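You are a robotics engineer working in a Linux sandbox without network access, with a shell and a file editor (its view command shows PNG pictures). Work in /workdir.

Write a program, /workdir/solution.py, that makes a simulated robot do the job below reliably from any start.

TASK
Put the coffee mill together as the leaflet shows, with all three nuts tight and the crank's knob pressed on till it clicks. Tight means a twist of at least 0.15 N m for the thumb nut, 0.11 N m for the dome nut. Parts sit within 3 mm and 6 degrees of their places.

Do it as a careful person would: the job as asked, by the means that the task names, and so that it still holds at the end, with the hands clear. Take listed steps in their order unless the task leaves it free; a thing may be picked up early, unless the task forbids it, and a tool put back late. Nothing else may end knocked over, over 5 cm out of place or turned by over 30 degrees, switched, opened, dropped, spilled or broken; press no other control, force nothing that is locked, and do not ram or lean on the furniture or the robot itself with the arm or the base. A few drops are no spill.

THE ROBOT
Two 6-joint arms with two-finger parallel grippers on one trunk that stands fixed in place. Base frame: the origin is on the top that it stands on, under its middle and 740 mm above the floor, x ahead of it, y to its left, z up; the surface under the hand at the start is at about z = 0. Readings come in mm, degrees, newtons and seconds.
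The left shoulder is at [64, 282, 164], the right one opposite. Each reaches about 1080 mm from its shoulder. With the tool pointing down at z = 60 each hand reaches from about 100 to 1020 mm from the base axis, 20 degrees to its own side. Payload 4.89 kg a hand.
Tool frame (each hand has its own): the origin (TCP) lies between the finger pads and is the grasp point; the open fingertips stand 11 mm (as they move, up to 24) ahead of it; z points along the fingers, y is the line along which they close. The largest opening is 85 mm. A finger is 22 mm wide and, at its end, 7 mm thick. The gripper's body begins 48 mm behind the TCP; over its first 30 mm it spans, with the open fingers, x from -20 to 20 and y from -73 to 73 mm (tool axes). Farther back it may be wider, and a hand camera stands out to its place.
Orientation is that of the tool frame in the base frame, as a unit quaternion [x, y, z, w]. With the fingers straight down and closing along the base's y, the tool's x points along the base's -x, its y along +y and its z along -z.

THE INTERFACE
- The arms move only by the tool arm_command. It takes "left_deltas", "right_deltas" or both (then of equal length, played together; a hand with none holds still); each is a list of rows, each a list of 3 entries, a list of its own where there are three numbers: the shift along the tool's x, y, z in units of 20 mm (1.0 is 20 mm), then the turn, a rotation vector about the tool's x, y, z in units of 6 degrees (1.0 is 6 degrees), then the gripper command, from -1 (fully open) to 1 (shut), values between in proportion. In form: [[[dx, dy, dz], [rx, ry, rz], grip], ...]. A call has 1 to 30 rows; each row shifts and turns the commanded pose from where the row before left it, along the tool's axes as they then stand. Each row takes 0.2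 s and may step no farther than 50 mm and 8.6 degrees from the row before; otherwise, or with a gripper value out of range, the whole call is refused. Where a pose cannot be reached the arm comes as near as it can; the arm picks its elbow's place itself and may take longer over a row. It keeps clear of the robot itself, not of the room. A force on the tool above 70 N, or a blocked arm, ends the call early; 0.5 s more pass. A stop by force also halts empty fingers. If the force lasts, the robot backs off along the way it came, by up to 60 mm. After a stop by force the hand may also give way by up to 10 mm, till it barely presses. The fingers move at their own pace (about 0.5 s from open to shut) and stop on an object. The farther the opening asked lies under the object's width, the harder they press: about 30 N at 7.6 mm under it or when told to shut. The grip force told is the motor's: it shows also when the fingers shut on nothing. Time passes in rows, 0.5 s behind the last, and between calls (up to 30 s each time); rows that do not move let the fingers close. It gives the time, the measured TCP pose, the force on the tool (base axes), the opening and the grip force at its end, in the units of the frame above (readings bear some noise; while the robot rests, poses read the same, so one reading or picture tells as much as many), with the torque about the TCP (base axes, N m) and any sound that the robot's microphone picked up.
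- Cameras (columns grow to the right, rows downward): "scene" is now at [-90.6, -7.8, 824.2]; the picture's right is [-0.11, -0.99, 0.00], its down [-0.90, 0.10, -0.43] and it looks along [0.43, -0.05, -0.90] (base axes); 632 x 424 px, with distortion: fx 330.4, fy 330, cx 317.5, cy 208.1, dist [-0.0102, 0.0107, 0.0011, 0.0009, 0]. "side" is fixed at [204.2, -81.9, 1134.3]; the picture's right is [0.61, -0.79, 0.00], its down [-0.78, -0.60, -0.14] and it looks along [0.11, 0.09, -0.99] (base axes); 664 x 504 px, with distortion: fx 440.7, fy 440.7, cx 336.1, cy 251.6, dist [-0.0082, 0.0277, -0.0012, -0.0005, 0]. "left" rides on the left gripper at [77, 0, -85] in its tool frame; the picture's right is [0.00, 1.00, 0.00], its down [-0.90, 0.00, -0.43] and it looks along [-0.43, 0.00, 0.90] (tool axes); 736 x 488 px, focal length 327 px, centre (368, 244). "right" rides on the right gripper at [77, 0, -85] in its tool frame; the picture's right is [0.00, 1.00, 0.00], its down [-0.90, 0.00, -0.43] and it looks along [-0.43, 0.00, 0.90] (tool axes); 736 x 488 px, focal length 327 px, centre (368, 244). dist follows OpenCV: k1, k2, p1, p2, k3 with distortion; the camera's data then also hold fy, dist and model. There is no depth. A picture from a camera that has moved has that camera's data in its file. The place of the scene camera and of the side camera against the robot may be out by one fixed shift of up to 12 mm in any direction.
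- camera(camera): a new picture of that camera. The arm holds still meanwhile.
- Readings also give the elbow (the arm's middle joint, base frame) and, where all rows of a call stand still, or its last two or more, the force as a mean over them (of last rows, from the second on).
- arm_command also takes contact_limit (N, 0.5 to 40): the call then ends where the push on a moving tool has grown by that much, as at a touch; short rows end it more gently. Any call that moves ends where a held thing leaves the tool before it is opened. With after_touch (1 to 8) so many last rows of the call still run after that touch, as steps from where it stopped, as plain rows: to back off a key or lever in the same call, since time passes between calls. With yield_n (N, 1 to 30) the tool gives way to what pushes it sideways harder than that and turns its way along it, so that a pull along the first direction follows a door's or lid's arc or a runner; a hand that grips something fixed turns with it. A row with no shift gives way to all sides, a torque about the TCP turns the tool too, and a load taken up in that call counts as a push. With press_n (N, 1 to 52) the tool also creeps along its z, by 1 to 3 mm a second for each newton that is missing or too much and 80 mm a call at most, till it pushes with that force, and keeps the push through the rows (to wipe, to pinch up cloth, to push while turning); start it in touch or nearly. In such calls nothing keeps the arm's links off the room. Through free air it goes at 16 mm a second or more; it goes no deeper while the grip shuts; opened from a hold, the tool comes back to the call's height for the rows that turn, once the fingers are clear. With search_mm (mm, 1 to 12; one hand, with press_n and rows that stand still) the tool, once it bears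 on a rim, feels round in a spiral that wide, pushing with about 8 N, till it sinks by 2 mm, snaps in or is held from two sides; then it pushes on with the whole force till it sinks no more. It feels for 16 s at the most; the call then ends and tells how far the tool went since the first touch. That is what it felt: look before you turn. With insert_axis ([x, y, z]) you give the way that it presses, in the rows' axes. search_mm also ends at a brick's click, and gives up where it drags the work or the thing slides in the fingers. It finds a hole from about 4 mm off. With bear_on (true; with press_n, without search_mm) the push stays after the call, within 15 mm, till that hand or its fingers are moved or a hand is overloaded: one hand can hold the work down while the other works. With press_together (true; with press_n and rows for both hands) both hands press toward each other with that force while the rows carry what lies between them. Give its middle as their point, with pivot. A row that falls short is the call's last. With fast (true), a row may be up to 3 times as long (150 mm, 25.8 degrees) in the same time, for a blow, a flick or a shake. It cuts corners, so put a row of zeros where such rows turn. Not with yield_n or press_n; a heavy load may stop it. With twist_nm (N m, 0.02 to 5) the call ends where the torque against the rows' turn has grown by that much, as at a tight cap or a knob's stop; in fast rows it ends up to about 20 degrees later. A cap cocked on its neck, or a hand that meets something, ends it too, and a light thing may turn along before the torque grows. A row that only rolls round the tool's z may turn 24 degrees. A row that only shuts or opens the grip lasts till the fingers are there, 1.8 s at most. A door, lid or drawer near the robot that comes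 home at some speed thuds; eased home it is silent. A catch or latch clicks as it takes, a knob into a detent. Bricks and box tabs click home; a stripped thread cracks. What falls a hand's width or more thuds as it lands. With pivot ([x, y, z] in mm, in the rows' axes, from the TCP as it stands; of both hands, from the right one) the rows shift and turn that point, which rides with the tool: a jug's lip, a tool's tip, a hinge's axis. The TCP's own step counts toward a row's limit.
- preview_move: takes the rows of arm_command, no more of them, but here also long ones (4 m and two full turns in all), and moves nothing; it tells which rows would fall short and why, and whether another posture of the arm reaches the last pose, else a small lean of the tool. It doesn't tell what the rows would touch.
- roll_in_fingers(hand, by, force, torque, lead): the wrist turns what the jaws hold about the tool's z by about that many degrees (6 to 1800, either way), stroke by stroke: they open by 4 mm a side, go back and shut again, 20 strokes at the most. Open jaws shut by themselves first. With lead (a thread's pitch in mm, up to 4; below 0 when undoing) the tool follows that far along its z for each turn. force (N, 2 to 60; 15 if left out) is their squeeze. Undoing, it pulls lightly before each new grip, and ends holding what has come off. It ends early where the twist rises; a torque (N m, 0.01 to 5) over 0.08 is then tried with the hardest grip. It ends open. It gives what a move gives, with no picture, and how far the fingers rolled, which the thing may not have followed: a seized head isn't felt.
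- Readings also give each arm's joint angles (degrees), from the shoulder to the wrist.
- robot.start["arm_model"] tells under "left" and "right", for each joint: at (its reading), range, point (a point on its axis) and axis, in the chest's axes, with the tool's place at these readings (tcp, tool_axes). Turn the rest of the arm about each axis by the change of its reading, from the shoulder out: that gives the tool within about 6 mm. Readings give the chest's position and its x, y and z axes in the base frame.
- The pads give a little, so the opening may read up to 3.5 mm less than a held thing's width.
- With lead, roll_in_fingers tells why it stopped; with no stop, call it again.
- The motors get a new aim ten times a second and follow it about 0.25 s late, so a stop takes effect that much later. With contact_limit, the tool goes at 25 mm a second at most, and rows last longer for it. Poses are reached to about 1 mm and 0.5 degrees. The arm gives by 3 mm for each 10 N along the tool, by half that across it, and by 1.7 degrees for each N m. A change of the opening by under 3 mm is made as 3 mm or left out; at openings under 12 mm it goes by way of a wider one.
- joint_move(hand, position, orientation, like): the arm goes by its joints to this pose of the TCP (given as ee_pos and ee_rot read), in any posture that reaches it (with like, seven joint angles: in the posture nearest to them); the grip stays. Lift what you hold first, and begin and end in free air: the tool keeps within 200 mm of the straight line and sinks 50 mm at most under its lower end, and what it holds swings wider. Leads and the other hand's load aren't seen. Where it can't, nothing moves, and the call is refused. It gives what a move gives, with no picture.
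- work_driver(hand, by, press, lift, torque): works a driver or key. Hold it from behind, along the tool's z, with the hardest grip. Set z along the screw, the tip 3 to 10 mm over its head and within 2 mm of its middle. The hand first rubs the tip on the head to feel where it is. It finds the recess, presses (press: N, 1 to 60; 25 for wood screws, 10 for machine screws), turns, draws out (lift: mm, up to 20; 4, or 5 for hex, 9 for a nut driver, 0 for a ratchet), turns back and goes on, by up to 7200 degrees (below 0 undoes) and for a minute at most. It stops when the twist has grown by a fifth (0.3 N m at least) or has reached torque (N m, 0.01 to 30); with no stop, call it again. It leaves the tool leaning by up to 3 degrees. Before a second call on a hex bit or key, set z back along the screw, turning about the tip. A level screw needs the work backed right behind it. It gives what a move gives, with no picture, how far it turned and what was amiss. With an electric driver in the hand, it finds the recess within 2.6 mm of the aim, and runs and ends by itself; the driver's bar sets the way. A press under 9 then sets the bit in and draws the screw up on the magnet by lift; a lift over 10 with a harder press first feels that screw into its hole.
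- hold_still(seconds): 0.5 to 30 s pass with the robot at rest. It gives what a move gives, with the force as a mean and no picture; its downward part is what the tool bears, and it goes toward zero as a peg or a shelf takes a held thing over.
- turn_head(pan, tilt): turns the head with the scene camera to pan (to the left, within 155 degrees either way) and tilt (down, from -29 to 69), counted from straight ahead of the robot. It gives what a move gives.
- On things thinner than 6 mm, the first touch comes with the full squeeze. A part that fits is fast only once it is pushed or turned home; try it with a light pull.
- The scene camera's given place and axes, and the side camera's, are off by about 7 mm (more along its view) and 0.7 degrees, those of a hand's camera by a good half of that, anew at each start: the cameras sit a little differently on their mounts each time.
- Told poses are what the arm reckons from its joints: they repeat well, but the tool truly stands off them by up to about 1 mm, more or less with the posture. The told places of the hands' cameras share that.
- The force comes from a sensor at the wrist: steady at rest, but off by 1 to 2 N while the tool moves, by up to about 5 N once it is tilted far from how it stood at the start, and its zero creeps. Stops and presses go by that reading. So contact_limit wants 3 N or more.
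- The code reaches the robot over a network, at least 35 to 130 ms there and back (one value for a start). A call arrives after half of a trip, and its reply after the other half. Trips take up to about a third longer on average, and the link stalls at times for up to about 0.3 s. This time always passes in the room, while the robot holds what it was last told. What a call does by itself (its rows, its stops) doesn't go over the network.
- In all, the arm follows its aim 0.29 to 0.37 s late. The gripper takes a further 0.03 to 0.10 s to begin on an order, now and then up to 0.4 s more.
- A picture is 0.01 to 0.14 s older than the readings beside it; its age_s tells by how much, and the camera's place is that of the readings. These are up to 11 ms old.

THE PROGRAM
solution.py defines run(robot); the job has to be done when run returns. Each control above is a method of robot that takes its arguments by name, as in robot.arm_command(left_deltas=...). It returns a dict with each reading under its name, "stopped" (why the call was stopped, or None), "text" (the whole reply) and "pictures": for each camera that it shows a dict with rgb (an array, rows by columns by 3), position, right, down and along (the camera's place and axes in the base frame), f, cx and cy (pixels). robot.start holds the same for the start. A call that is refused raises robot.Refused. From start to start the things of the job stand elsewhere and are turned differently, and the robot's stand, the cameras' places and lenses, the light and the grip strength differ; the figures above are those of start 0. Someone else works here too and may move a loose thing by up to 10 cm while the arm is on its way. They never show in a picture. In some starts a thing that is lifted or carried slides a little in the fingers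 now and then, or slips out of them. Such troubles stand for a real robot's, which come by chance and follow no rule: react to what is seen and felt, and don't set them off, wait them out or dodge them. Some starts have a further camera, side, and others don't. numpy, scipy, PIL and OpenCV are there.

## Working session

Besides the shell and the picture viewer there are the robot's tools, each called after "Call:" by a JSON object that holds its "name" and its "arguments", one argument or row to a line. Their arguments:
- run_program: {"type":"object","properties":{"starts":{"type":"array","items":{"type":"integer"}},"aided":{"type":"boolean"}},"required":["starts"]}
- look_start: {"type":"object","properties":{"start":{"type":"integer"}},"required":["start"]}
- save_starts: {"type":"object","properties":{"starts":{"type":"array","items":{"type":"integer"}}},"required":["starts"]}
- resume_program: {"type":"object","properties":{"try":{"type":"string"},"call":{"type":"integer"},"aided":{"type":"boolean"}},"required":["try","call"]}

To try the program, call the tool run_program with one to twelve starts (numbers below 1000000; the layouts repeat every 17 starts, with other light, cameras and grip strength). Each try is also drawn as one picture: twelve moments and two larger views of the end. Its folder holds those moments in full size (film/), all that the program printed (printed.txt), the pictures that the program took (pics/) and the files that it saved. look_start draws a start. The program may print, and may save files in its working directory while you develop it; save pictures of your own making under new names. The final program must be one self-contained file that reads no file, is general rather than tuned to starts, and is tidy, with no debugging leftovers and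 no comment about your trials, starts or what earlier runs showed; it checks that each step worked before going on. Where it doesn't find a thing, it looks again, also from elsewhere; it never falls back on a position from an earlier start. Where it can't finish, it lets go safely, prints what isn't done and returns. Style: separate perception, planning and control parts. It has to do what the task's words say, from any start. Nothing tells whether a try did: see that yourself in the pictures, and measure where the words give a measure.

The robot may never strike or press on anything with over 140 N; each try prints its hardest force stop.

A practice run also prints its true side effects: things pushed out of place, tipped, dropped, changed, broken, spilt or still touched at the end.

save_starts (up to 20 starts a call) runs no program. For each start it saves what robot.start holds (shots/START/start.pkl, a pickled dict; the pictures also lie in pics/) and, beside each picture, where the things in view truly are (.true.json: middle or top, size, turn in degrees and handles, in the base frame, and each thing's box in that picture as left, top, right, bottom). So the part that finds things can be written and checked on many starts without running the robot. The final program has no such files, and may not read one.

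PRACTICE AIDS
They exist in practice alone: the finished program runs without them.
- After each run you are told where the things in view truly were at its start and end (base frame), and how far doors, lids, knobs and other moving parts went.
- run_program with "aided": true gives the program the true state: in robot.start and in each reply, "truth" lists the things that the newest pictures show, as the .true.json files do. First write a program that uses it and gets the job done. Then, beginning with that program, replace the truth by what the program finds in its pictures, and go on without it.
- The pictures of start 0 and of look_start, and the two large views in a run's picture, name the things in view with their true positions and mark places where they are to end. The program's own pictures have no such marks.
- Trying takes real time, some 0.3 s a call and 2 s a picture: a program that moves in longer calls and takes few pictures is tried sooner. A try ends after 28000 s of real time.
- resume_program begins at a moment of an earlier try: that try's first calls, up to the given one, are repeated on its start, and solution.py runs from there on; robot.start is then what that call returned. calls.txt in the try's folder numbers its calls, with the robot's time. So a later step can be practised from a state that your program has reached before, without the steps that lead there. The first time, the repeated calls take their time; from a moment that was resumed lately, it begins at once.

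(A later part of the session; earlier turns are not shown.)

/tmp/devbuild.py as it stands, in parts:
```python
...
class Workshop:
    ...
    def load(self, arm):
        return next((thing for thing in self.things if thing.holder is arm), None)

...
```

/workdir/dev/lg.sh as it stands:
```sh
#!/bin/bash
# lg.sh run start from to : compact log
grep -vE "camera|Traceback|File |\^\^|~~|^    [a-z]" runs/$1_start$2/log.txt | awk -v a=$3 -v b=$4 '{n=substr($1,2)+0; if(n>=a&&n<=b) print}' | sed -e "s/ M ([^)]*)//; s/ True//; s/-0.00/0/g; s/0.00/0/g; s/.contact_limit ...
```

Call:
{"name": "run_program", "arguments": {
  "starts": [123,32,54,57],
  "aided": true
}}

```text
start 123: the program ran to its end; ended at 940 s after 371 calls; force stops 0; side effects: none; picture: runs/023_start123/film.png
truly, at the start (base frame, mm): coffee mill case middle [238.0, -101.0, 74.0], turned 112.0 degrees; grounds drawer middle [219.0, 95.0, 23.0], turned 47.0 degrees; burr shaft middle [179.0, -291.0, 58.0], turned 180.0 degrees; ring burr middle [492.0, -488.0, 10.0], turned 178.0 degrees; copper hopper middle [420.0, -223.0, 20.0], turned -83.0 degrees; mill bridge middle [480.0, -42.0, 5.0], turned 82.0 degrees; nylon bush middle [429.0, 200.0, 5.0], turned 142.0 degrees; setting wheel middle [388.0, -415.0, 4.0], turned 124.0 degrees; mill crank middle [409.0, 257.0, 13.0], turned 8.0 degrees; thumb nut middle [206.0, 284.0, 7.0], turned 17.0 degrees; thumb nut middle [485.0, 119.0, 7.0], turned 73.0 degrees; dome nut middle [394.0, -23.0, 10.0], turned 7.0 degrees; crank knob middle [346.0, -494.0, 15.0], turned 37.0 degrees; mill leaflet middle [627.0, -124.0, 133.0], turned -90.0 degrees
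truly, at the end (base frame, mm): coffee mill case middle [224.0, -106.0, 74.0], turned 105.0 degrees; grounds drawer middle [243.0, -102.0, 37.0], turned 105.0 degrees; burr shaft middle [224.0, -106.0, 121.0], turned 9.0 degrees; ring burr middle [224.0, -106.0, 90.0], turned -108.0 degrees; copper hopper middle [225.0, -107.0, 107.0], turned -93.0 degrees; mill bridge middle [224.0, -106.0, 134.0], turned 105.0 degrees; nylon bush middle [224.0, -106.0, 143.0], turned 58.0 degrees; setting wheel middle [224.0, -106.0, 152.0], turned 132.0 degrees; mill crank middle [183.0, -117.0, 170.0], turned -165.0 degrees; thumb nut middle [238.0, -159.0, 146.0], turned 133.0 degrees; thumb nut middle [210.0, -53.0, 146.0], turned -16.0 degrees; dome nut middle [223.0, -106.0, 180.0], turned -49.0 degrees; crank knob middle [141.0, -129.0, 188.0], turned 53.0 degrees; spacer sleeve middle [445.0, 435.0, 22.0], turned 90.0 degrees; espresso coffee pod middle [345.0, 465.0, 22.0], turned -81.0 degrees; espresso coffee pod middle [345.0, 383.0, 22.0], turned -64.0 degrees
The coffee mill is put together.
t 939.6 calls 371 cpu 128

start 32: the program ran to its end; ended at 989 s after 396 calls; force stops 0; side effects: none; picture: runs/023_start32/film.png
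truly, at the start (base frame, mm): coffee mill case middle [265.0, -157.0, 74.0], turned -94.0 degrees; grounds drawer middle [241.0, 191.0, 23.0], turned -91.0 degrees; burr shaft middle [115.0, -9.0, 58.0], turned -10.0 degrees; ring burr middle [275.0, 21.0, 10.0], turned 119.0 degrees; copper hopper middle [395.0, -310.0, 20.0], turned -165.0 degrees; mill bridge middle [374.0, 365.0, 5.0], turned 15.0 degrees; nylon bush middle [117.0, 146.0, 5.0], turned -52.0 degrees; setting wheel middle [183.0, 27.0, 4.0], turned -63.0 degrees; mill crank middle [224.0, 356.0, 13.0], turned -47.0 degrees; thumb nut middle [349.0, 92.0, 7.0], turned 28.0 degrees; thumb nut middle [398.0, 104.0, 7.0], turned -143.0 degrees; dome nut middle [64.0, -216.0, 10.0], turned 87.0 degrees; crank knob middle [233.0, -396.0, 15.0], turned -8.0 degrees; mill leaflet middle [572.0, 11.0, 133.0], turned -87.0 degrees; tap leaflet middle [384.0, -720.0, 133.0], turned -90.0 degrees
truly, at the end (base frame, mm): coffee mill case middle [352.0, -77.0, 74.0], turned -76.0 degrees; grounds drawer middle [334.0, -82.0, 37.0], turned -76.0 degrees; burr shaft middle [352.0, -77.0, 121.0], turned 7.0 degrees; ring burr middle [353.0, -77.0, 90.0], turned 88.0 degrees; copper hopper middle [354.0, -78.0, 107.0], turned -107.0 degrees; mill bridge middle [352.0, -76.0, 134.0], turned -76.0 degrees; nylon bush middle [352.0, -76.0, 143.0], turned -99.0 degrees; setting wheel middle [352.0, -76.0, 152.0], turned -80.0 degrees; mill crank middle [393.0, -67.0, 171.0], turned 13.0 degrees; thumb nut middle [366.0, -130.0, 146.0], turned 134.0 degrees; thumb nut middle [339.0, -24.0, 146.0], turned -53.0 degrees; dome nut middle [353.0, -76.0, 180.0], turned -47.0 degrees; crank knob middle [436.0,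 -57.0, 188.0], turned -40.0 degrees; spacer sleeve middle [395.0, 535.0, 22.0], turned 90.0 degrees; espresso coffee pod middle [295.0, 483.0, 22.0], turned -64.0 degrees; tap leaflet middle [384.0, -720.0, 133.0], turned -90.0 degrees
The coffee mill is put together.
t 988.9 calls 396 cpu 147

start 54: the program ran to its end; ended at 967 s after 368 calls; force stops 0; side effects: none; picture: runs/023_start54/film.png
truly, at the start (base frame, mm): coffee mill case middle [346.0, 45.0, 74.0], turned -99.0 degrees; grounds drawer middle [192.0, 4.0, 23.0], turned 178.0 degrees; burr shaft middle [87.0, -37.0, 58.0], turned -69.0 degrees; ring burr middle [418.0, 175.0, 10.0], turned -77.0 degrees; copper hopper middle [435.0, -94.0, 20.0], turned -91.0 degrees; mill bridge middle [426.0, 444.0, 5.0], turned 3.0 degrees; nylon bush middle [202.0, 153.0, 5.0], turned -90.0 degrees; setting wheel middle [335.0, -199.0, 4.0], turned 146.0 degrees; mill crank middle [168.0, 252.0, 13.0], turned 173.0 degrees; thumb nut middle [377.0, 382.0, 7.0], turned 9.0 degrees; thumb nut middle [300.0, 209.0, 7.0], turned 30.0 degrees; dome nut middle [457.0, -181.0, 10.0], turned -179.0 degrees; crank knob middle [186.0, -221.0, 15.0], turned 17.0 degrees; mill leaflet middle [623.0, 61.0, 133.0], turned -88.0 degrees; spacer sleeve middle [445.0, 585.0, 22.0], turned 90.0 degrees; espresso coffee pod middle [345.0, 533.0, 22.0], turned -64.0 degrees
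truly, at the end (base frame, mm): coffee mill case middle [354.0, 44.0, 74.0], turned -102.0 degrees; grounds drawer middle [335.0, 48.0, 37.0], turned -102.0 degrees; burr shaft middle [355.0, 44.0, 121.0], turned 162.0 degrees; ring burr middle [354.0, 45.0, 90.0], turned -104.0 degrees; copper hopper middle [353.0, 45.0, 107.0], turned -83.0 degrees; mill bridge middle [354.0, 44.0, 135.0], turned -102.0 degrees; nylon bush middle [355.0, 44.0, 144.0], turned -125.0 degrees; setting wheel middle [355.0, 44.0, 152.0], turned 119.0 degrees; mill crank middle [396.0, 36.0, 170.0], turned -12.0 degrees; thumb nut middle [365.0, 98.0, 146.0], turned 141.0 degrees; thumb nut middle [343.0, -10.0, 146.0], turned -128.0 degrees; dome nut middle [356.0, 44.0, 180.0], turned -96.0 degrees; crank knob middle [439.0, 27.0, 188.0], turned 174.0 degrees; tap leaflet middle [434.0, -670.0, 133.0], turned -90.0 degrees; espresso coffee pod middle [345.0, 533.0, 22.0], turned -64.0 degrees; spacer sleeve middle [445.0, 585.0, 22.0], turned 90.0 degrees
Trying again: the crank is no longer in its place.
The coffee mill is put together.
t 966.5 calls 368 cpu 142

start 57: the program ran to its end; ended at 865 s after 328 calls; force stops 0; side effects: none; picture: runs/023_start57/film.png
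truly, at the start (base frame, mm): coffee mill case middle [405.0, 19.0, 74.0], turned -75.0 degrees; grounds drawer middle [169.0, 88.0, 23.0], turned -85.0 degrees; burr shaft middle [465.0, -112.0, 58.0], turned -128.0 degrees; ring burr middle [538.0, -253.0, 10.0], turned -92.0 degrees; copper hopper middle [100.0, -198.0, 20.0], turned -132.0 degrees; mill bridge middle [485.0, 332.0, 5.0], turned -31.0 degrees; nylon bush middle [226.0, 264.0, 5.0], turned -117.0 degrees; setting wheel middle [163.0, -13.0, 4.0], turned -104.0 degrees; mill crank middle [429.0, 181.0, 13.0], turned -96.0 degrees; thumb nut middle [328.0, 147.0, 7.0], turned -72.0 degrees; thumb nut middle [211.0, 402.0, 7.0], turned 88.0 degrees; dome nut middle [278.0, -127.0, 10.0], turned 102.0 degrees; crank knob middle [442.0, -326.0, 15.0], turned -3.0 degrees; mill leaflet middle [616.0, 48.0, 133.0], turned -89.0 degrees
truly, at the end (base frame, mm): coffee mill case middle [411.0, 20.0, 74.0], turned -77.0 degrees; grounds drawer middle [393.0, 14.0, 37.0], turned -77.0 degrees; burr shaft middle [411.0, 20.0, 121.0], turned -173.0 degrees; ring burr middle [411.0, 20.0, 90.0], turned -18.0 degrees; copper hopper middle [411.0, 20.0, 107.0], turned 163.0 degrees; mill bridge middle [411.0, 20.0, 134.0], turned -77.0 degrees; nylon bush middle [412.0, 20.0, 143.0], turned -167.0 degrees; setting wheel middle [412.0, 20.0, 152.0], turned -92.0 degrees; mill crank middle [453.0, 30.0, 170.0], turned 13.0 degrees; thumb nut middle [424.0, -34.0, 146.0], turned 128.0 degrees; thumb nut middle [398.0, 73.0, 146.0], turned -138.0 degrees; dome nut middle [413.0, 20.0, 180.0], turned -132.0 degrees; crank knob middle [496.0, 40.0, 188.0], turned -78.0 degrees; espresso coffee pod middle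 [345.0, 483.0, 22.0], turned -64.0 degrees; spacer sleeve middle [445.0, 535.0, 22.0], turned 90.0 degrees; espresso coffee pod middle [345.0, 565.0, 22.0], turned -81.0 degrees
The coffee mill is put together.
t 864.7 calls 328 cpu 117
```

```bash
cd /workdir; for s in 123 32 54 57; do echo == $s; grep -B1 "DRAWER out" runs/023_start$s/log.txt | grep -v "^--" | cut -c1-150; done; cat /tmp/mc0.txt /tmp/mc1.txt | wc -l;  cat /tmp/mc0.txt /tmp/mc1.txt | grep -v " ok "; n=$(grep -m1 "CHECKPOINT direction" runs/023_start57/log.txt | sed 's/\[\([0-9]*\).*/\1/'); dev/lg.sh 023 57 $n 400
```

```text
== 123
[70 200s]     spot case True change (-0.75 1.36 0.13 0.00 -0.00 0.29) at (236.3 -101.7 -1.5) sup 0.69/0.36
[70 200s]     DRAWER out 38.69 sup 0.69/0.36 0.70/0.60 lean 28
[74 210s]     spot case True change (-3.94 -1.69 0.04 -0.00 -0.00 -0.11) at (232.4 -103.4 -1.4) sup 0.73/0.36
[74 210s]     DRAWER out 0.69 sup 0.73/0.36 0.68/0.43 lean 28
[366 926s]     spot case True change (-0.09 -0.40 -1.24 -0.00 0.00 0.56) at (225.7 -105.4 -0.3) sup 0.72/0.36
[366 926s]     DRAWER out 0.69 sup 0.72/0.36 0.00/0.00 0.00/0.00 0.68/0.37 lean 28
[370 935s]     spot case True change (-2.69 -0.96 -0.25 -0.00 0.00 -0.05) at (223.0 -106.4 -0.6) sup 0.74/0.33
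[370 935s]     DRAWER out 0.43 sup 0.74/0.33 0.00/0.00 0.00/0.00 0.71/0.36 lean 28
== 32
[81 236s]     spot case True change (1.01 0.21 -0.06 -0.00 -0.00 -0.33) at (343.9 -79.5 -0.7) sup 0.70/0.23
[81 236s]     DRAWER out 39.57 sup 0.70/0.23 0.75/0.61 lean 18
[85 245s]     spot case True change (4.39 1.29 0.07 0.00 -0.00 0.07) at (348.3 -78.2 -0.6) sup 0.80/0.23
[85 245s]     DRAWER out 0.22 sup 0.80/0.23 0.64/0.29 lean 18
[390 972s]     spot case True change (0.28 -0.05 -0.36 -0.00 -0.00 0.22) at (350.6 -77.3 -0.6) sup 0.70/0.37
[390 972s]     DRAWER out 1.01 sup 0.70/0.37 0.00/0.00 0.00/0.00 0.63/0.37 lean 28
[394 981s]     spot case True change (2.49 0.58 -0.27 0.00 -0.00 0.16) at (353.0 -76.7 -0.9) sup 0.72/0.33
[394 981s]     DRAWER out 0.58 sup 0.72/0.33 0.00/0.00 0.00/0.00 0.58/0.39 lean 28
== 54
[59 187s]     spot case True change (-0.05 -0.12 0.27 0.00 0.00 -0.01) at (347.4 45.3 -0.1) sup 0.75/0.22
[59 187s]     DRAWER out 39.62 sup 0.75/0.22 0.78/0.61 lean 18
[63 196s]     spot case True change (3.77 -0.32 -0.03 0.00 -0.00 0.14) at (351.1 45.0 -0.1) sup 0.83/0.26
[63 196s]     DRAWER out -0.23 sup 0.83/0.26 0.68/0.29 lean 18
[362 950s]     spot case True change (1.14 -0.61 -0.78 -0.00 -0.00 -0.12) at (352.7 45.5 -1.6) sup 0.81/0.37
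[362 950s]     DRAWER out 0.01 sup 0.81/0.37 0.00/0.00 0.00/0.00 0.68/0.36 lean 28
[366 958s]     spot case True change (2.95 -0.66 -0.25 -0.00 -0.00 -0.07) at (355.7 44.9 -1.8) sup 0.80/0.33
[366 958s]     DRAWER out -0.12 sup 0.80/0.33 0.00/0.00 0.00/0.00 0.67/0.36 lean 28
== 57
[58 168s]     spot case True change (-0.00 -0.09 0.14 0.00 0.00 0.19) at (406.5 17.9 -1.6) sup 0.70/0.34
[58 168s]     DRAWER out 39.08 sup 0.70/0.34 0.67/0.60 lean 28
[62 178s]     spot case True change (3.54 0.93 -0.20 0.00 -0.00 -0.02) at (410.0 18.8 -1.8) sup 0.76/0.36
[62 178s]     DRAWER out -0.07 sup 0.76/0.36 0.65/0.42 lean 28
[323 849s]     spot case True change (-0.02 -0.07 -1.67 0.00 -0.00 0.42) at (409.2 18.5 -1.5) sup 0.73/0.32
[323 849s]     DRAWER out 0.72 sup 0.73/0.32 0.00/0.00 0.00/0.00 0.57/0.43 lean 28
[327 858s]     spot case True change (3.21 0.77 -0.24 0.00 -0.00 0.03) at (412.4 19.2 -1.7) sup 0.77/0.32
[327 858s]     DRAWER out 0.15 sup 0.77/0.32 0.00/0.00 0.00/0.00 0.63/0.42 lean 28
34
122 3 : the bush lies where no hand can get at it. Not done: fit the bush retries 11 89
109 7 : the hopper lies where no hand can get at it. Not done: fit the hopper retries 9 96
129 10 : the bush lies where no hand can get at it. Not done: fit the bush retries 13 97
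135 16 : the left arm has no clear way to [ 553. -117.  123.]. Not done: check that the drawer is shut. retries 12 45
137 1 : the bush lies where no hand can get at it. Not done: fit the bush retries 13 103
[320 840s]     spot case change (0.25 0.02 0.23 0 0 -0.22) at (409.2 18.5 0.2) sup 0.72/1.00
[320 840s] CHECKPOINT knob
[320 840s] CHECKPOINT direction2
[321 847s] l 30  pos (265.1 -17.7 205.3) F (0.1 0.3 0.5) gap 0.0
[322 849s] l 7  pos (257.3 -17.1 123.0) F (-0.2 0.0 0.7) gap 0.0
[323 849s]     spot case change (-0.02 -0.07 -1.67 0 0 0.42) at (409.2 18.5 -1.5) sup 0.73/0.32
[323 849s]     DRAWER out 0.72 sup 0.73/0.32 0/0 0/0 0.57/0.43 lean 28
[324 854s] l 19 {cl: 8.0} pos (294.2 -7.7 52.5) F (-0.6 0.2 0.9) gap 0.0
[325 856s] l 6 {cl: 10.0} pos (308.4 -5.8 52.8) F (-6.4 -1.5 1.7) gap 0.0
[326 858s] l 5  pos (257.5 -17.6 122.2) F (-0.4 -0.2 -0.4) gap 0.0
[327 858s]     spot case change (3.21 0.77 -0.24 0 0 0.03) at (412.4 19.2 -1.7) sup 0.77/0.32
[327 858s]     DRAWER out 0.15 sup 0.77/0.32 0/0 0/0 0.63/0.42 lean 28
[327 858s] CHECKPOINT shut2
[328 865s] l 29  pos (418.7 459.9 381.3) F (0.2 -0.2 0.1) gap 0.0
```

```bash
cd /workdir; for s in 122 109 129 137 135; do echo "== $s"; grep -E "MOVED|DROPPED|TROUBLE|TAKE" /tmp/mc/$s/log.txt | cut -c1-140 | uniq -f2 | tail -16 | head -9; done; sed -n 1,109p src/20_parts.py; grep -n "^BUSH" -A4 src/20_parts.py
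```

```text
== 122
[75 167s] TAKE ring burr right cost 2.3 lean 21 touch 7.2 yaw 103>81 from (418 175 0) to (346 45 80) cpu 692
[81 179s] DROPPED ring burr (343 150 27) up 0.00
[81 179s] TROUBLE the ring burr slipped out of the fingers
[94 206s] TAKE ring burr right cost 5.8 lean 45 touch 11.0 yaw 105>135 from (343 150 27) to (355 275 0) cpu 695
[107 234s] TAKE ring burr right cost 2.4 lean 21 touch 7.2 yaw 15>81 from (355 275 0) to (346 45 80) cpu 697
[119 256s] TAKE hopper right cost 0.9 lean 16 touch 15.0 yaw 74>101 from (435 -94 0) to (346 45 86) cpu 697
[132 278s] TAKE bridge left cost 2.0 lean 0 touch 7.5 yaw 3>-99 from (426 444 0) to (346 45 130) cpu 698
[145 305s] TAKE thumb nut left cost 1.6 lean 0 touch 11.0 yaw -105>-99 from (300 209 0) to (337 -9 139) cpu 698
[147 309s] MOVED thumb nut (317 170 0)
== 109
[45 106s] TAKE case left cost 1.5 lean 0 touch 14.0 yaw -81>-0 from (259 -37 0) to (280 -20 0) cpu 228
[55 127s] TAKE drawer left cost 4.5 lean 0 touch 23.0 yaw 155>90 from (462 380 0) to (380 378 0) cpu 235
[63 146s] TAKE drawer right cost 3.2 lean 20 touch 23.0 yaw -90>-90 from (380 378 0) to (280 -158 16) cpu 236
[81 190s] TAKE burr shaft right cost 5.0 lean 45 touch 7.2 yaw 2>105 from (136 -276 17) to (330 -150 0) cpu 238
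[94 221s] TAKE burr shaft right cost 0.5 lean 0 touch 24.0 yaw -45>-30 from (330 -150 0) to (280 -20 62) cpu 240
[105 239s] TAKE ring burr right cost 2.5 lean 21 touch 7.2 yaw -25>-0 from (118 -32 0) to (280 -20 80) cpu 240
[118 261s] TAKE hopper left cost 1.3 lean 16 touch 15.0 yaw -96>-160 from (219 137 0) to (280 -20 86) cpu 241
[124 279s] DROPPED hopper (361 82 35) up 0.26
[124 279s] TROUBLE the hopper slipped out of the fingers
== 129
[137 311s] TROUBLE the ring burr is no longer in its place
[149 335s] TAKE ring burr left cost 8.2 lean 56 touch 11.0 yaw 54>60 from (459 -136 27) to (375 -208 27) cpu 791
[162 362s] TAKE ring burr left cost 5.3 lean 45 touch 13.8 yaw -120>-105 from (375 -208 27) to (355 -225 0) cpu 794
[176 391s] TAKE ring burr left cost 2.3 lean 21 touch 7.2 yaw 30>45 from (355 -225 0) to (260 -80 80) cpu 795
[188 412s] TAKE hopper left cost 0.8 lean 16 touch 15.0 yaw 25>25 from (387 -12 0) to (260 -80 86) cpu 796
[201 434s] TAKE bridge left cost 1.5 lean 0 touch 7.5 yaw 94>45 from (447 211 0) to (260 -80 130) cpu 796
[214 457s] TAKE thumb nut left cost 1.1 lean 0 touch 11.0 yaw 46>45 from (334 155 0) to (299 -41 139) cpu 797
[235 522s] TAKE thumb nut left cost 1.2 lean 0 touch 11.0 yaw 49>-60 from (528 244 0) to (221 -119 139) cpu 798
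[237 526s] MOVED thumb nut (558 211 0)
== 137
[135 292s] DROPPED thumb nut (413 -428 12) up 0.00
[135 292s] TROUBLE in recovery the thumb nut slipped out of the fingers
[147 318s] TAKE thumb nut right cost 5.4 lean 45 touch 5.5 yaw 85>120 from (413 -428 12) to (355 -225 0) cpu 968
[161 350s] TAKE thumb nut right cost 1.0 lean 0 touch 11.0 yaw -135>-108 from (355 -225 0) to (342 -128 139) cpu 970
[166 361s] DROPPED thumb nut (341 -209 14) up -1.00
[166 361s] TROUBLE the thumb nut slipped out of the fingers
[179 387s] TAKE thumb nut right cost 13.0 lean 135 touch 3.7 yaw -38>-120 from (341 -209 14) to (384 -294 12) cpu 978
[192 416s] TAKE thumb nut right cost 7.5 lean 90 touch 14.0 yaw -30>-0 from (384 -294 12) to (405 -243 12) cpu 989
[197 426s] DROPPED thumb nut (382 -354 0) up 1.00
== 135
[175 410s] TAKE bush right cost 1.4 lean 0 touch 7.5 yaw 175>174 from (136 71 0) to (259 -27 139) cpu 929
[180 422s] DROPPED bush (198 61 8) up 0.71
[180 422s] TROUBLE the bush slipped out of the fingers
[194 454s] MOVED case (322 -104 0)
[194 454s] TROUBLE in recovery the case is no longer in its place
[202 468s] TAKE bush right cost 3.4 lean 0 touch 7.5 yaw 13>75 from (198 61 8) to (255 25 0) cpu 933
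[215 495s] TAKE bush right cost 1.2 lean 0 touch 7.5 yaw -45>-88 from (255 25 0) to (322 -104 139) cpu 935
[225 512s] TAKE setting wheel left cost 3.7 lean 0 touch 6.5 yaw -128>-163 from (280 -404 0) to (322 -104 148) cpu 935
[243 551s] MOVED case (400 -145 0)


# =============================================================================
# The mill's parts
# =============================================================================


class Pinch:
    """A place where the pads can take a part.

    They close across `width` there and touch along a band that rises by `height` from `point`.
    `spin` turns the closing line about the part's axis, `slant` tips it.
    """

    def __init__(self, point, width, height, spin=0.0, slant=0.0, slack=18.0, cost=0.0):
        self.frame = tool_pose(point, spin) @ turn("x", slant)
        self.width, self.height, self.opening, self.cost = width, height, min(width + slack, 85.0), cost

    def turned(self):
        """The same pinch with the hand the other way round."""
        other = copy.copy(self)
        other.frame = self.frame @ turn("z", 180)
        return other


class Grasp:
    """A pinch taken with the tool leaning; the fingertips' middle lies `aside` and `ahead` of the band's foot."""

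    def __init__(self, pinch, lean=0.0, aside=0.0, ahead=0.0):
        self.width, self.opening = pinch.width, pinch.opening
        self.tool = pinch.frame @ turn("y", -lean) @ shift(aside, 0, ahead - Gripper.tip(pinch.width))
        band = apply(inverse(self.tool) @ pinch.frame, np.linspace([0, 0, 0], [0, 0, -pinch.height], 30))
        held = (np.abs(band[:, 0]) < 9) & (band[:, 2] < Gripper.tip(pinch.width) + 0.01)
        self.touch = pinch.height * held.mean()
        self.middle = band[held].mean(axis=0) if held.any() else None
        self.cost = pinch.cost + abs(lean) / 30 + abs(aside) / 20 + 8 / (self.touch + 0.01) + abs(ahead) / 50
        self.corners = apply(self.tool, [(x, 0, Gripper.tip(pinch.width)) for x in (-11, 11)])

    def suits(self, pose):
        """Whether the tool points down, and the fingertips keep off the table, with the part in this pose."""
        return pose[2, :3] @ self.tool[:3, 2] < -0.5 and apply(pose, self.corners)[:, 2].min() > 1.0


class Kind:
    """A sort of part: its shape, how it can lie on the table and where it can be taken.

    `period` is the turn about its axis after which it looks the same, 0 if it is round.
    `rests` are its poses on the table other than upright, as (height of its origin, tilt about the axis `tips`).
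    `tint` is its colour against the table's: logarithms of the ratios of lightness, redness and blueness.
    A `shiny` part takes on the colours round it; a `wobbly` one is more likely to lie on its side than to stand.
    """

    def __init__(self, name, tint, solid, period, pinches, rests=(), tips="y", shiny=False, wobbly=False):
        self.name, self.tint, self.solid, self.period, self.pinches = name, tint, solid, period, pinches
        self.rests = [np.eye(4)] + [shift(z=height) @ turn(tips, tilt) for height, tilt in rests]
        self.shiny, self.usual_rest = shiny, self.rests[wobbly]
        self.spins = [turn("z", angle) for angle in np.arange(0, 360, period or 15)]

    def shows_turn(self, pose):
        """Whether it looks different when it is turned on the table as it lies in this pose."""
        return bool(self.period) or abs(pose[2, 2]) < 0.95

    def spins_in(self, pose):
        """The turns about its axis that leave it as it lies, with the pinches level."""
        return self.spins if abs(pose[2, 2]) > 0.95 else self.spins[::12]

    def rests_toward(self, pose):
        """The rests between upright and the one it has in `pose`, upright first."""
        up = slice(0 if self.period else 2, 3)
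        steps = int(np.argmin([np.linalg.norm(rest[2, up] - pose[2, up]) for rest in self.rests]))
        return self.rests[:steps + 1] + self.rests[:1] * (steps == 0)

    def leaves_room(self, grasp):
        """Whether the open hand touches the part nowhere."""
        palm = Gripper.fingers(grasp.opening)[-1]
        return (self.solid.distance(apply(grasp.tool, Gripper.skin(round(grasp.opening)))).min() >= 0
                and palm.distance(apply(inverse(grasp.tool), self.solid.skin[::3])).min() > 3)

    def lying(self, rest):
        """The pose `rest`, shifted so that the part's middle is over the origin."""
        return shift(*-apply(rest, self.solid.middle)[:2]) @ rest

    def grasps(self):
        """All grasps that hold it well enough to move it about, best first."""
        pinches = self.pinches + [pinch.turned() for pinch in self.pinches if self.period]
        leans = [0, 12, 24, 34, 45, 56] + [70, 90, 110, 128, 135, 156, 180] * (len(self.rests) > 1)
        grasps = set()
        for pinch, lean in itertools.product(pinches, leans + [-lean for lean in leans if lean % 180]):
            choice = [Grasp(pinch, lean, aside, ahead) for aside in ((0, -5, 5, -8, 8) if lean else (0,))
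                      for ahead in ((13, 9, 6.5, 4, 2.5, 0, -2, -4, -6) if lean else (0,))]
            choice = sorted((grasp for grasp in choice if grasp.touch > 3), key=lambda grasp: grasp.cost)
            clear = functools.cache(self.leaves_room)
            for rests in itertools.combinations_with_replacement(self.rests, 2):
                fitting = (g for g in choice if all(any(g.suits(r @ s) for s in self.spins[::12]) for r in rests))
                grasps.update(itertools.islice(filter(clear, fitting), 2))
        return sorted(grasps, key=lambda grasp: (grasp.cost, *grasp.tool.ravel()))


def bored(profile, bore, spacing=1.0, smooth=()):
    """A turned part with a straight bore right through it."""
    return Solid([Turned(profile, smooth=smooth)], [Turned([(0, bore), (profile[-1][0], bore)])], spacing=spacing)


def endwise(length, radius):
    """The pinches from end to end of a turned part that lies on its side; its ends are flat within `radius`."""
    pinch = Pinch((radius, 0, length / 2), length, 2 * radius, 90, 90, cost=2)
    return [pinch, pinch.turned()]

150:BUSH = Kind("bush", (0.22, -0.13, 0.18), bored([(0, 12), (9, 12)], 6.4),
151-            0, [Pinch((0, 0, 1.5), 24, 7.5)], [(8.5, 45), (12, 90)])
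152-
153-WHEEL = Kind("setting wheel", (-0.6, 0.55, 0.15), bored([(0, 20.6), (8, 20.6)], 6.4, 1.5),
154-             0, [Pinch((0, 0, 1.5), 41, 6.5)], [(20.6, 90)], shiny=True)
```

```bash
cd /workdir; cat > /tmp/d.py <<'E'
import pickle,glob,numpy as np
for D in sorted(glob.glob('runs/019_*')+glob.glob('runs/02[023]_*')):
    ev=pickle.load(open(D+'/events.pkl','rb')); o=[]
    for e in ev:
        T={t['name']:t for t in e['truth'] or []}
        if 'copper hopper' in T and 'coffee mill case' in T and abs(T['copper hopper']['centre'][2]-107)<1.5:
            o.append(np.linalg.norm(np.subtract(T['copper hopper']['centre'][:2],T['coffee mill case']['centre'][:2])))
    if o: print(D[5:],'%.1f %.1f %.1f'%(np.mean(o),max(o),o[-1]),end=' | ')
E
python3 /tmp/d.py
```

```text
019_start108 1.0 1.0 1.0 | 019_start113 1.1 1.4 1.0 | 019_start117 0.7 1.0 1.0 | 019_start118 1.1 1.4 1.0 | 019_start120 1.8 2.0 2.0 | 019_start121 1.4 1.4 1.4 | 019_start123 1.4 1.4 1.4 | 019_start133 0.3 1.0 1.0 | 020_start117 1.1 1.4 1.4 | 020_start123 1.3 1.4 1.4 | 020_start34 0.4 1.4 0.0 | 020_start35 0.1 1.0 0.0 | 020_start36 0.6 1.0 0.0 | 020_start37 0.1 1.0 0.0 | 020_start39 1.0 1.0 1.0 | 020_start40 1.9 2.2 2.2 | 020_start41 0.5 1.0 1.0 | 020_start42 0.8 1.0 1.0 | 020_start43 0.3 1.0 0.0 | 020_start45 1.3 1.4 1.4 | 022_start123 1.0 1.0 1.0 | 022_start33 1.9 2.2 1.4 | 022_start52 0.9 1.0 1.0 | 022_start53 1.4 1.4 1.4 | 022_start56 1.0 1.0 1.0 | 022_start62 1.6 2.2 1.0 | 023_start123 1.3 1.4 1.4 | 023_start32 1.3 2.2 2.2 | 023_start54 1.0 1.4 1.4 | 023_start57 0.9 1.0 0.0 | 
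```

```bash
cd /workdir; for s in $(cat /tmp/mc0.txt /tmp/mc1.txt | grep -v " ok " | cut -d' ' -f1); do echo "== $s $(grep Stopped /tmp/mc/$s/printed.txt | cut -c1-110)"; grep -E "MOVED|DROPPED|TAKE" /tmp/mc/$s/log.txt | cut -c1-140 | tail -3; grep -E "case" /tmp/mc/$s/log.txt | grep -E "MOVED|TAKE" | tail -1;  grep -E "TAKE (ring|hopper)" /tmp/mc/$s/log.txt | tail -1 | sed 's/.* to /mill at /'; done; cat /tmp/mc0.txt /tmp/mc1.txt | wc -l
```

```text
== 122 Stopped: the bush lies where no hand can get at it. Not done: fit the bush; fit the setting wheel; fit the cra
[182 402s] TAKE thumb nut left cost 1.7 lean 0 touch 11.0 yaw 84>-9 from (377 382 0) to (355 99 139) cpu 702
[203 470s] TAKE bush left cost 2.1 lean 0 touch 7.5 yaw 15>-9 from (202 153 0) to (346 45 139) cpu 702
[208 480s] DROPPED bush (249 38 12) up 0.00
mill at (346 45 86) cpu 697
== 128 Stopped: no hand can bring the crank to its place. Not done: fit the crank; tighten the dome nut; turn the cra
[657 1370s] TAKE dome nut right cost 1.4 lean 0 touch 9.5 yaw -45>-45 from (355 -200 0) to (355 -200 0) cpu 1171
[665 1383s] TAKE dome nut right cost 1.4 lean 0 touch 9.5 yaw -45>-45 from (355 -200 0) to (355 -200 0) cpu 1181
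[673 1395s] TAKE dome nut right cost 1.4 lean 0 touch 9.5 yaw -45>-45 from (355 -200 0) to (355 -200 0) cpu 1190
[46 112s] TAKE case right cost 1.5 lean 0 touch 14.0 yaw 90>180 from (326 -39 0) to (340 -60 0) cpu 886
mill at (340 -60 86) cpu 913
== 109 Stopped: the hopper lies where no hand can get at it. Not done: fit the hopper; fit the bridge; tighten the fi
[124 279s] DROPPED hopper (361 82 35) up 0.26
[136 301s] TAKE hopper left cost 6.3 lean 58 touch 15.0 yaw -14>-106 from (361 82 35) to (341 -160 25) cpu 249
[141 316s] DROPPED hopper (403 40 25) up 0.50
[45 106s] TAKE case left cost 1.5 lean 0 touch 14.0 yaw -81>-0 from (259 -37 0) to (280 -20 0) cpu 228
mill at (341 -160 25) cpu 249
== 129 Stopped: the bush lies where no hand can get at it. Not done: fit the bush; fit the setting wheel; fit the cra
[258 572s] TAKE thumb nut left cost 0.9 lean 0 touch 11.0 yaw -105>-135 from (380 0 0) to (221 -119 139) cpu 802
[279 638s] TAKE bush left cost 1.4 lean 0 touch 7.5 yaw 26>-15 from (396 95 0) to (260 -80 139) cpu 802
[284 649s] DROPPED bush (326 -16 8) up 0.71
[45 111s] TAKE case right cost 1.4 lean 0 touch 14.0 yaw -2>45 from (168 -68 0) to (260 -80 0) cpu 766
mill at (260 -80 86) cpu 796
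== 135 Stopped: the left arm has no clear way to [ 553. -117.  123.]. Not done: check that the drawer is shut.
[285 632s] TAKE dome nut right cost 1.1 lean 0 touch 9.5 yaw 60>115 from (430 -325 0) to (400 -145 170) cpu 941
[318 722s] TAKE knob right cost 4.8 lean 34 touch 15.0 yaw 46>-15 from (532 -332 11) to (355 -300 0) cpu 943
[332 754s] TAKE knob right cost 1.1 lean 0 touch 15.0 yaw 105>100 from (355 -300 0) to (316 -161 168) cpu 945
[243 551s] MOVED case (400 -145 0)
mill at (259 -27 86) cpu 927
== 137 Stopped: the bush lies where no hand can get at it. Not done: fit the bush; fit the setting wheel; fit the cra
[231 519s] TAKE thumb nut right cost 1.3 lean 0 touch 11.0 yaw 138>87 from (304 254 0) to (375 -23 139) cpu 992
[252 585s] TAKE bush left cost 2.7 lean 0 touch 7.5 yaw -126>-153 from (451 -12 0) to (358 -75 139) cpu 993
[258 603s] DROPPED bush (404 4 8) up 0.71
[124 260s] MOVED case (358 -75 0)
mill at (333 -72 86) cpu 962
36
```

```bash
cd /workdir; grep -E "MOVED|DROPPED|TAKE|TROUBLE" /tmp/mc/128/log.txt | cut -c1-140 | head -34 | tail -22; grep -n "^CRANK" -A8 src/20_parts.py; sed -n 142,176p src/20_parts.py
```

```text
[135 306s] TROUBLE the hopper slipped out of the fingers
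[147 329s] TAKE hopper right cost 1.3 lean 16 touch 15.0 yaw 60>20 from (398 -225 0) to (340 -60 86) cpu 898
[152 341s] DROPPED hopper (367 -176 40) up -1.00
[152 341s] TROUBLE the hopper slipped out of the fingers
[164 362s] TAKE hopper right cost 10.5 lean 128 touch 8.0 yaw 117>120 from (367 -176 40) to (321 -256 35) cpu 909
[177 392s] TAKE hopper right cost 3.7 lean 37 touch 15.0 yaw 136>105 from (321 -256 35) to (355 -273 0) cpu 912
[191 421s] TAKE hopper right cost 0.8 lean 16 touch 15.0 yaw -30>-20 from (355 -273 0) to (340 -60 86) cpu 913
[204 443s] TAKE bridge left cost 2.0 lean 0 touch 7.5 yaw -4>-0 from (498 339 0) to (340 -60 130) cpu 914
[217 468s] TAKE thumb nut left cost 1.1 lean 0 touch 11.0 yaw 31>-30 from (390 207 0) to (285 -60 139) cpu 915
[238 536s] TAKE thumb nut left cost 1.2 lean 0 touch 11.0 yaw 37>-30 from (400 269 0) to (395 -60 139) cpu 915
[259 603s] TAKE bush left cost 1.8 lean 0 touch 7.5 yaw 59>15 from (188 108 0) to (340 -60 139) cpu 916
[269 620s] TAKE setting wheel right cost 6.6 lean 34 touch 4.1 yaw 52>75 from (186 -327 0) to (330 -275 0) cpu 917
[278 640s] TAKE setting wheel left cost 2.1 lean 0 touch 6.5 yaw -165>180 from (330 -275 0) to (340 -60 148) cpu 918
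[296 680s] TAKE crank left cost 5.1 lean 12 touch 13.0 yaw 27>-0 from (467 -36 0) to (355 85 0) cpu 922
[305 696s] TAKE crank left cost 1.8 lean 0 touch 7.0 yaw 90>35 from (355 85 0) to (340 -60 158) cpu 922
[311 709s] DROPPED crank (391 91 12) up 0.00
[311 709s] TROUBLE the crank slipped out of the fingers
[329 743s] TAKE dome nut right cost 4.4 lean 34 touch 7.0 yaw 45>-30 from (145 -258 0) to (330 -200 0) cpu 936
[335 761s] DROPPED dome nut (273 -208 13) up 0.03
[335 761s] TROUBLE the dome nut slipped out of the fingers
[354 797s] TAKE dome nut right cost 4.4 lean 70 touch 9.5 yaw 68>60 from (273 -208 13) to (276 -232 13) cpu 948
[368 823s] TAKE dome nut right cost 4.3 lean 70 touch 9.5 yaw 60>60 from (276 -232 13) to (276 -232 13) cpu 959
156:CRANK = Kind("crank", (-0.64, -0.12, 0.21), Solid(
157-    [Turned([(0, 12), (12, 12)]), Block((0, -6.4, 1.2), (85, 6.4, 8.5)),
158-     Turned([(0, 10), (10, 10), (10, 4), (24.5, 4), (26, 2.5)], 85, smooth=(3,))],
159-    [Block((-4.15, -4.15, 0), (4.15, 4.15, 12))], spacing=1.2),
160-    360, [Pinch((x, 0, 1.5), 12.8, 7, slack=20) for x in (27, 42, 58)]
161-    + [Pinch((85, 0, 11.5), 8, 13, spin, cost=2) for spin in (0, 45, 90, 135)], [(12, 90), (12, -90)], "x")
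162-
163-DOME_NUT = Kind("dome nut", (-0.3, -0.03, 0.1), Solid(
164-    [Turned([(0, 12.6), (11, 12.6), (14.4, 11.4), (17.4, 8.7), (19.3, 4.7), (20, 0)], smooth=(1, 2, 3, 4))],
BRIDGE = Kind("bridge", (-0.7, -0.14, 0.23), Solid(
    [Block((-66.7, -11.8, 0), (66.7, 11.8, 9))],
    [Turned([(0, radius), (9, radius)], x) for x, radius in ((0, 6.5), (-55, 3.8), (55, 3.8))], spacing=1.5),
    180, [Pinch((x, 0, 1.5), 23.6, 7.5) for x in (0, 25, -25)])

THUMB_NUT = Kind("thumb nut", (-0.1, 0.0, -0.33), bored([(0, 7), (4, 7), (4, 11.6), (14, 11.15)], 3.3),
                 0, [Pinch((0, 0, 3), 23.4, 11), *endwise(14, 7)], [(11.6, 90), (14, 180)])

BUSH = Kind("bush", (0.22, -0.13, 0.18), bored([(0, 12), (9, 12)], 6.4),
            0, [Pinch((0, 0, 1.5), 24, 7.5)], [(8.5, 45), (12, 90)])

WHEEL = Kind("setting wheel", (-0.6, 0.55, 0.15), bored([(0, 20.6), (8, 20.6)], 6.4, 1.5),
             0, [Pinch((0, 0, 1.5), 41, 6.5)], [(20.6, 90)], shiny=True)

CRANK = Kind("crank", (-0.64, -0.12, 0.21), Solid(
    [Turned([(0, 12), (12, 12)]), Block((0, -6.4, 1.2), (85, 6.4, 8.5)),
     Turned([(0, 10), (10, 10), (10, 4), (24.5, 4), (26, 2.5)], 85, smooth=(3,))],
    [Block((-4.15, -4.15, 0), (4.15, 4.15, 12))], spacing=1.2),
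    360, [Pinch((x, 0, 1.5), 12.8, 7, slack=20) for x in (27, 42, 58)]
    + [Pinch((85, 0, 11.5), 8, 13, spin, cost=2) for spin in (0, 45, 90, 135)], [(12, 90), (12, -90)], "x")

DOME_NUT = Kind("dome nut", (-0.3, -0.03, 0.1), Solid(
    [Turned([(0, 12.6), (11, 12.6), (14.4, 11.4), (17.4, 8.7), (19.3, 4.7), (20, 0)], smooth=(1, 2, 3, 4))],
    [Turned([(0, 4.3), (1, 3.3), (10, 3.3)])], spacing=1),
    0, [Pinch((0, 0, 1.5), 25.5, 9.5), *endwise(20, 4)],
    [(12.6, 88), (15.2, 106), (19, 141), (20, 180)], shiny=True)

KNOB = Kind("knob", (-0.15, 0.04, -0.09), Solid(
    [Turned([(0, 11.4), (17.2, 11.4), (22.8, 15.5), (31.6, 15.8), (38.5, 12.8), (40.7, 7), (42, 0)], smooth=(2, 3, 5))],
    [Turned([(0, 5.3), (18, 5.3)])], spacing=1.2),
    0, [Pinch((0, 0, 18), 31.6, 15), *endwise(42, 9)], [(11.2, 79.5), (42, 180)], wobbly=True)

KINDS = [CASE, DRAWER, HOPPER, RING, BRIDGE, CRANK, WHEEL, BUSH, THUMB_NUT, THUMB_NUT, SHAFT, KNOB, DOME_NUT]
```

```bash
sleep 560; cat /tmp/mc0.txt /tmp/mc1.txt | wc -l;  cat /tmp/mc0.txt /tmp/mc1.txt | grep -v " ok "
```

```text
52
122 3 : the bush lies where no hand can get at it. Not done: fit the bush retries 11 89
128 9 : no hand can bring the crank to its place. Not done: fit the crank retries 13 347
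109 7 : the hopper lies where no hand can get at it. Not done: fit the hopper retries 9 96
129 10 : the bush lies where no hand can get at it. Not done: fit the bush retries 13 97
135 16 : the left arm has no clear way to [ 553. -117.  123.]. Not done: check that the drawer is shut. retries 12 45
137 1 : the bush lies where no hand can get at it. Not done: fit the bush retries 13 103
```

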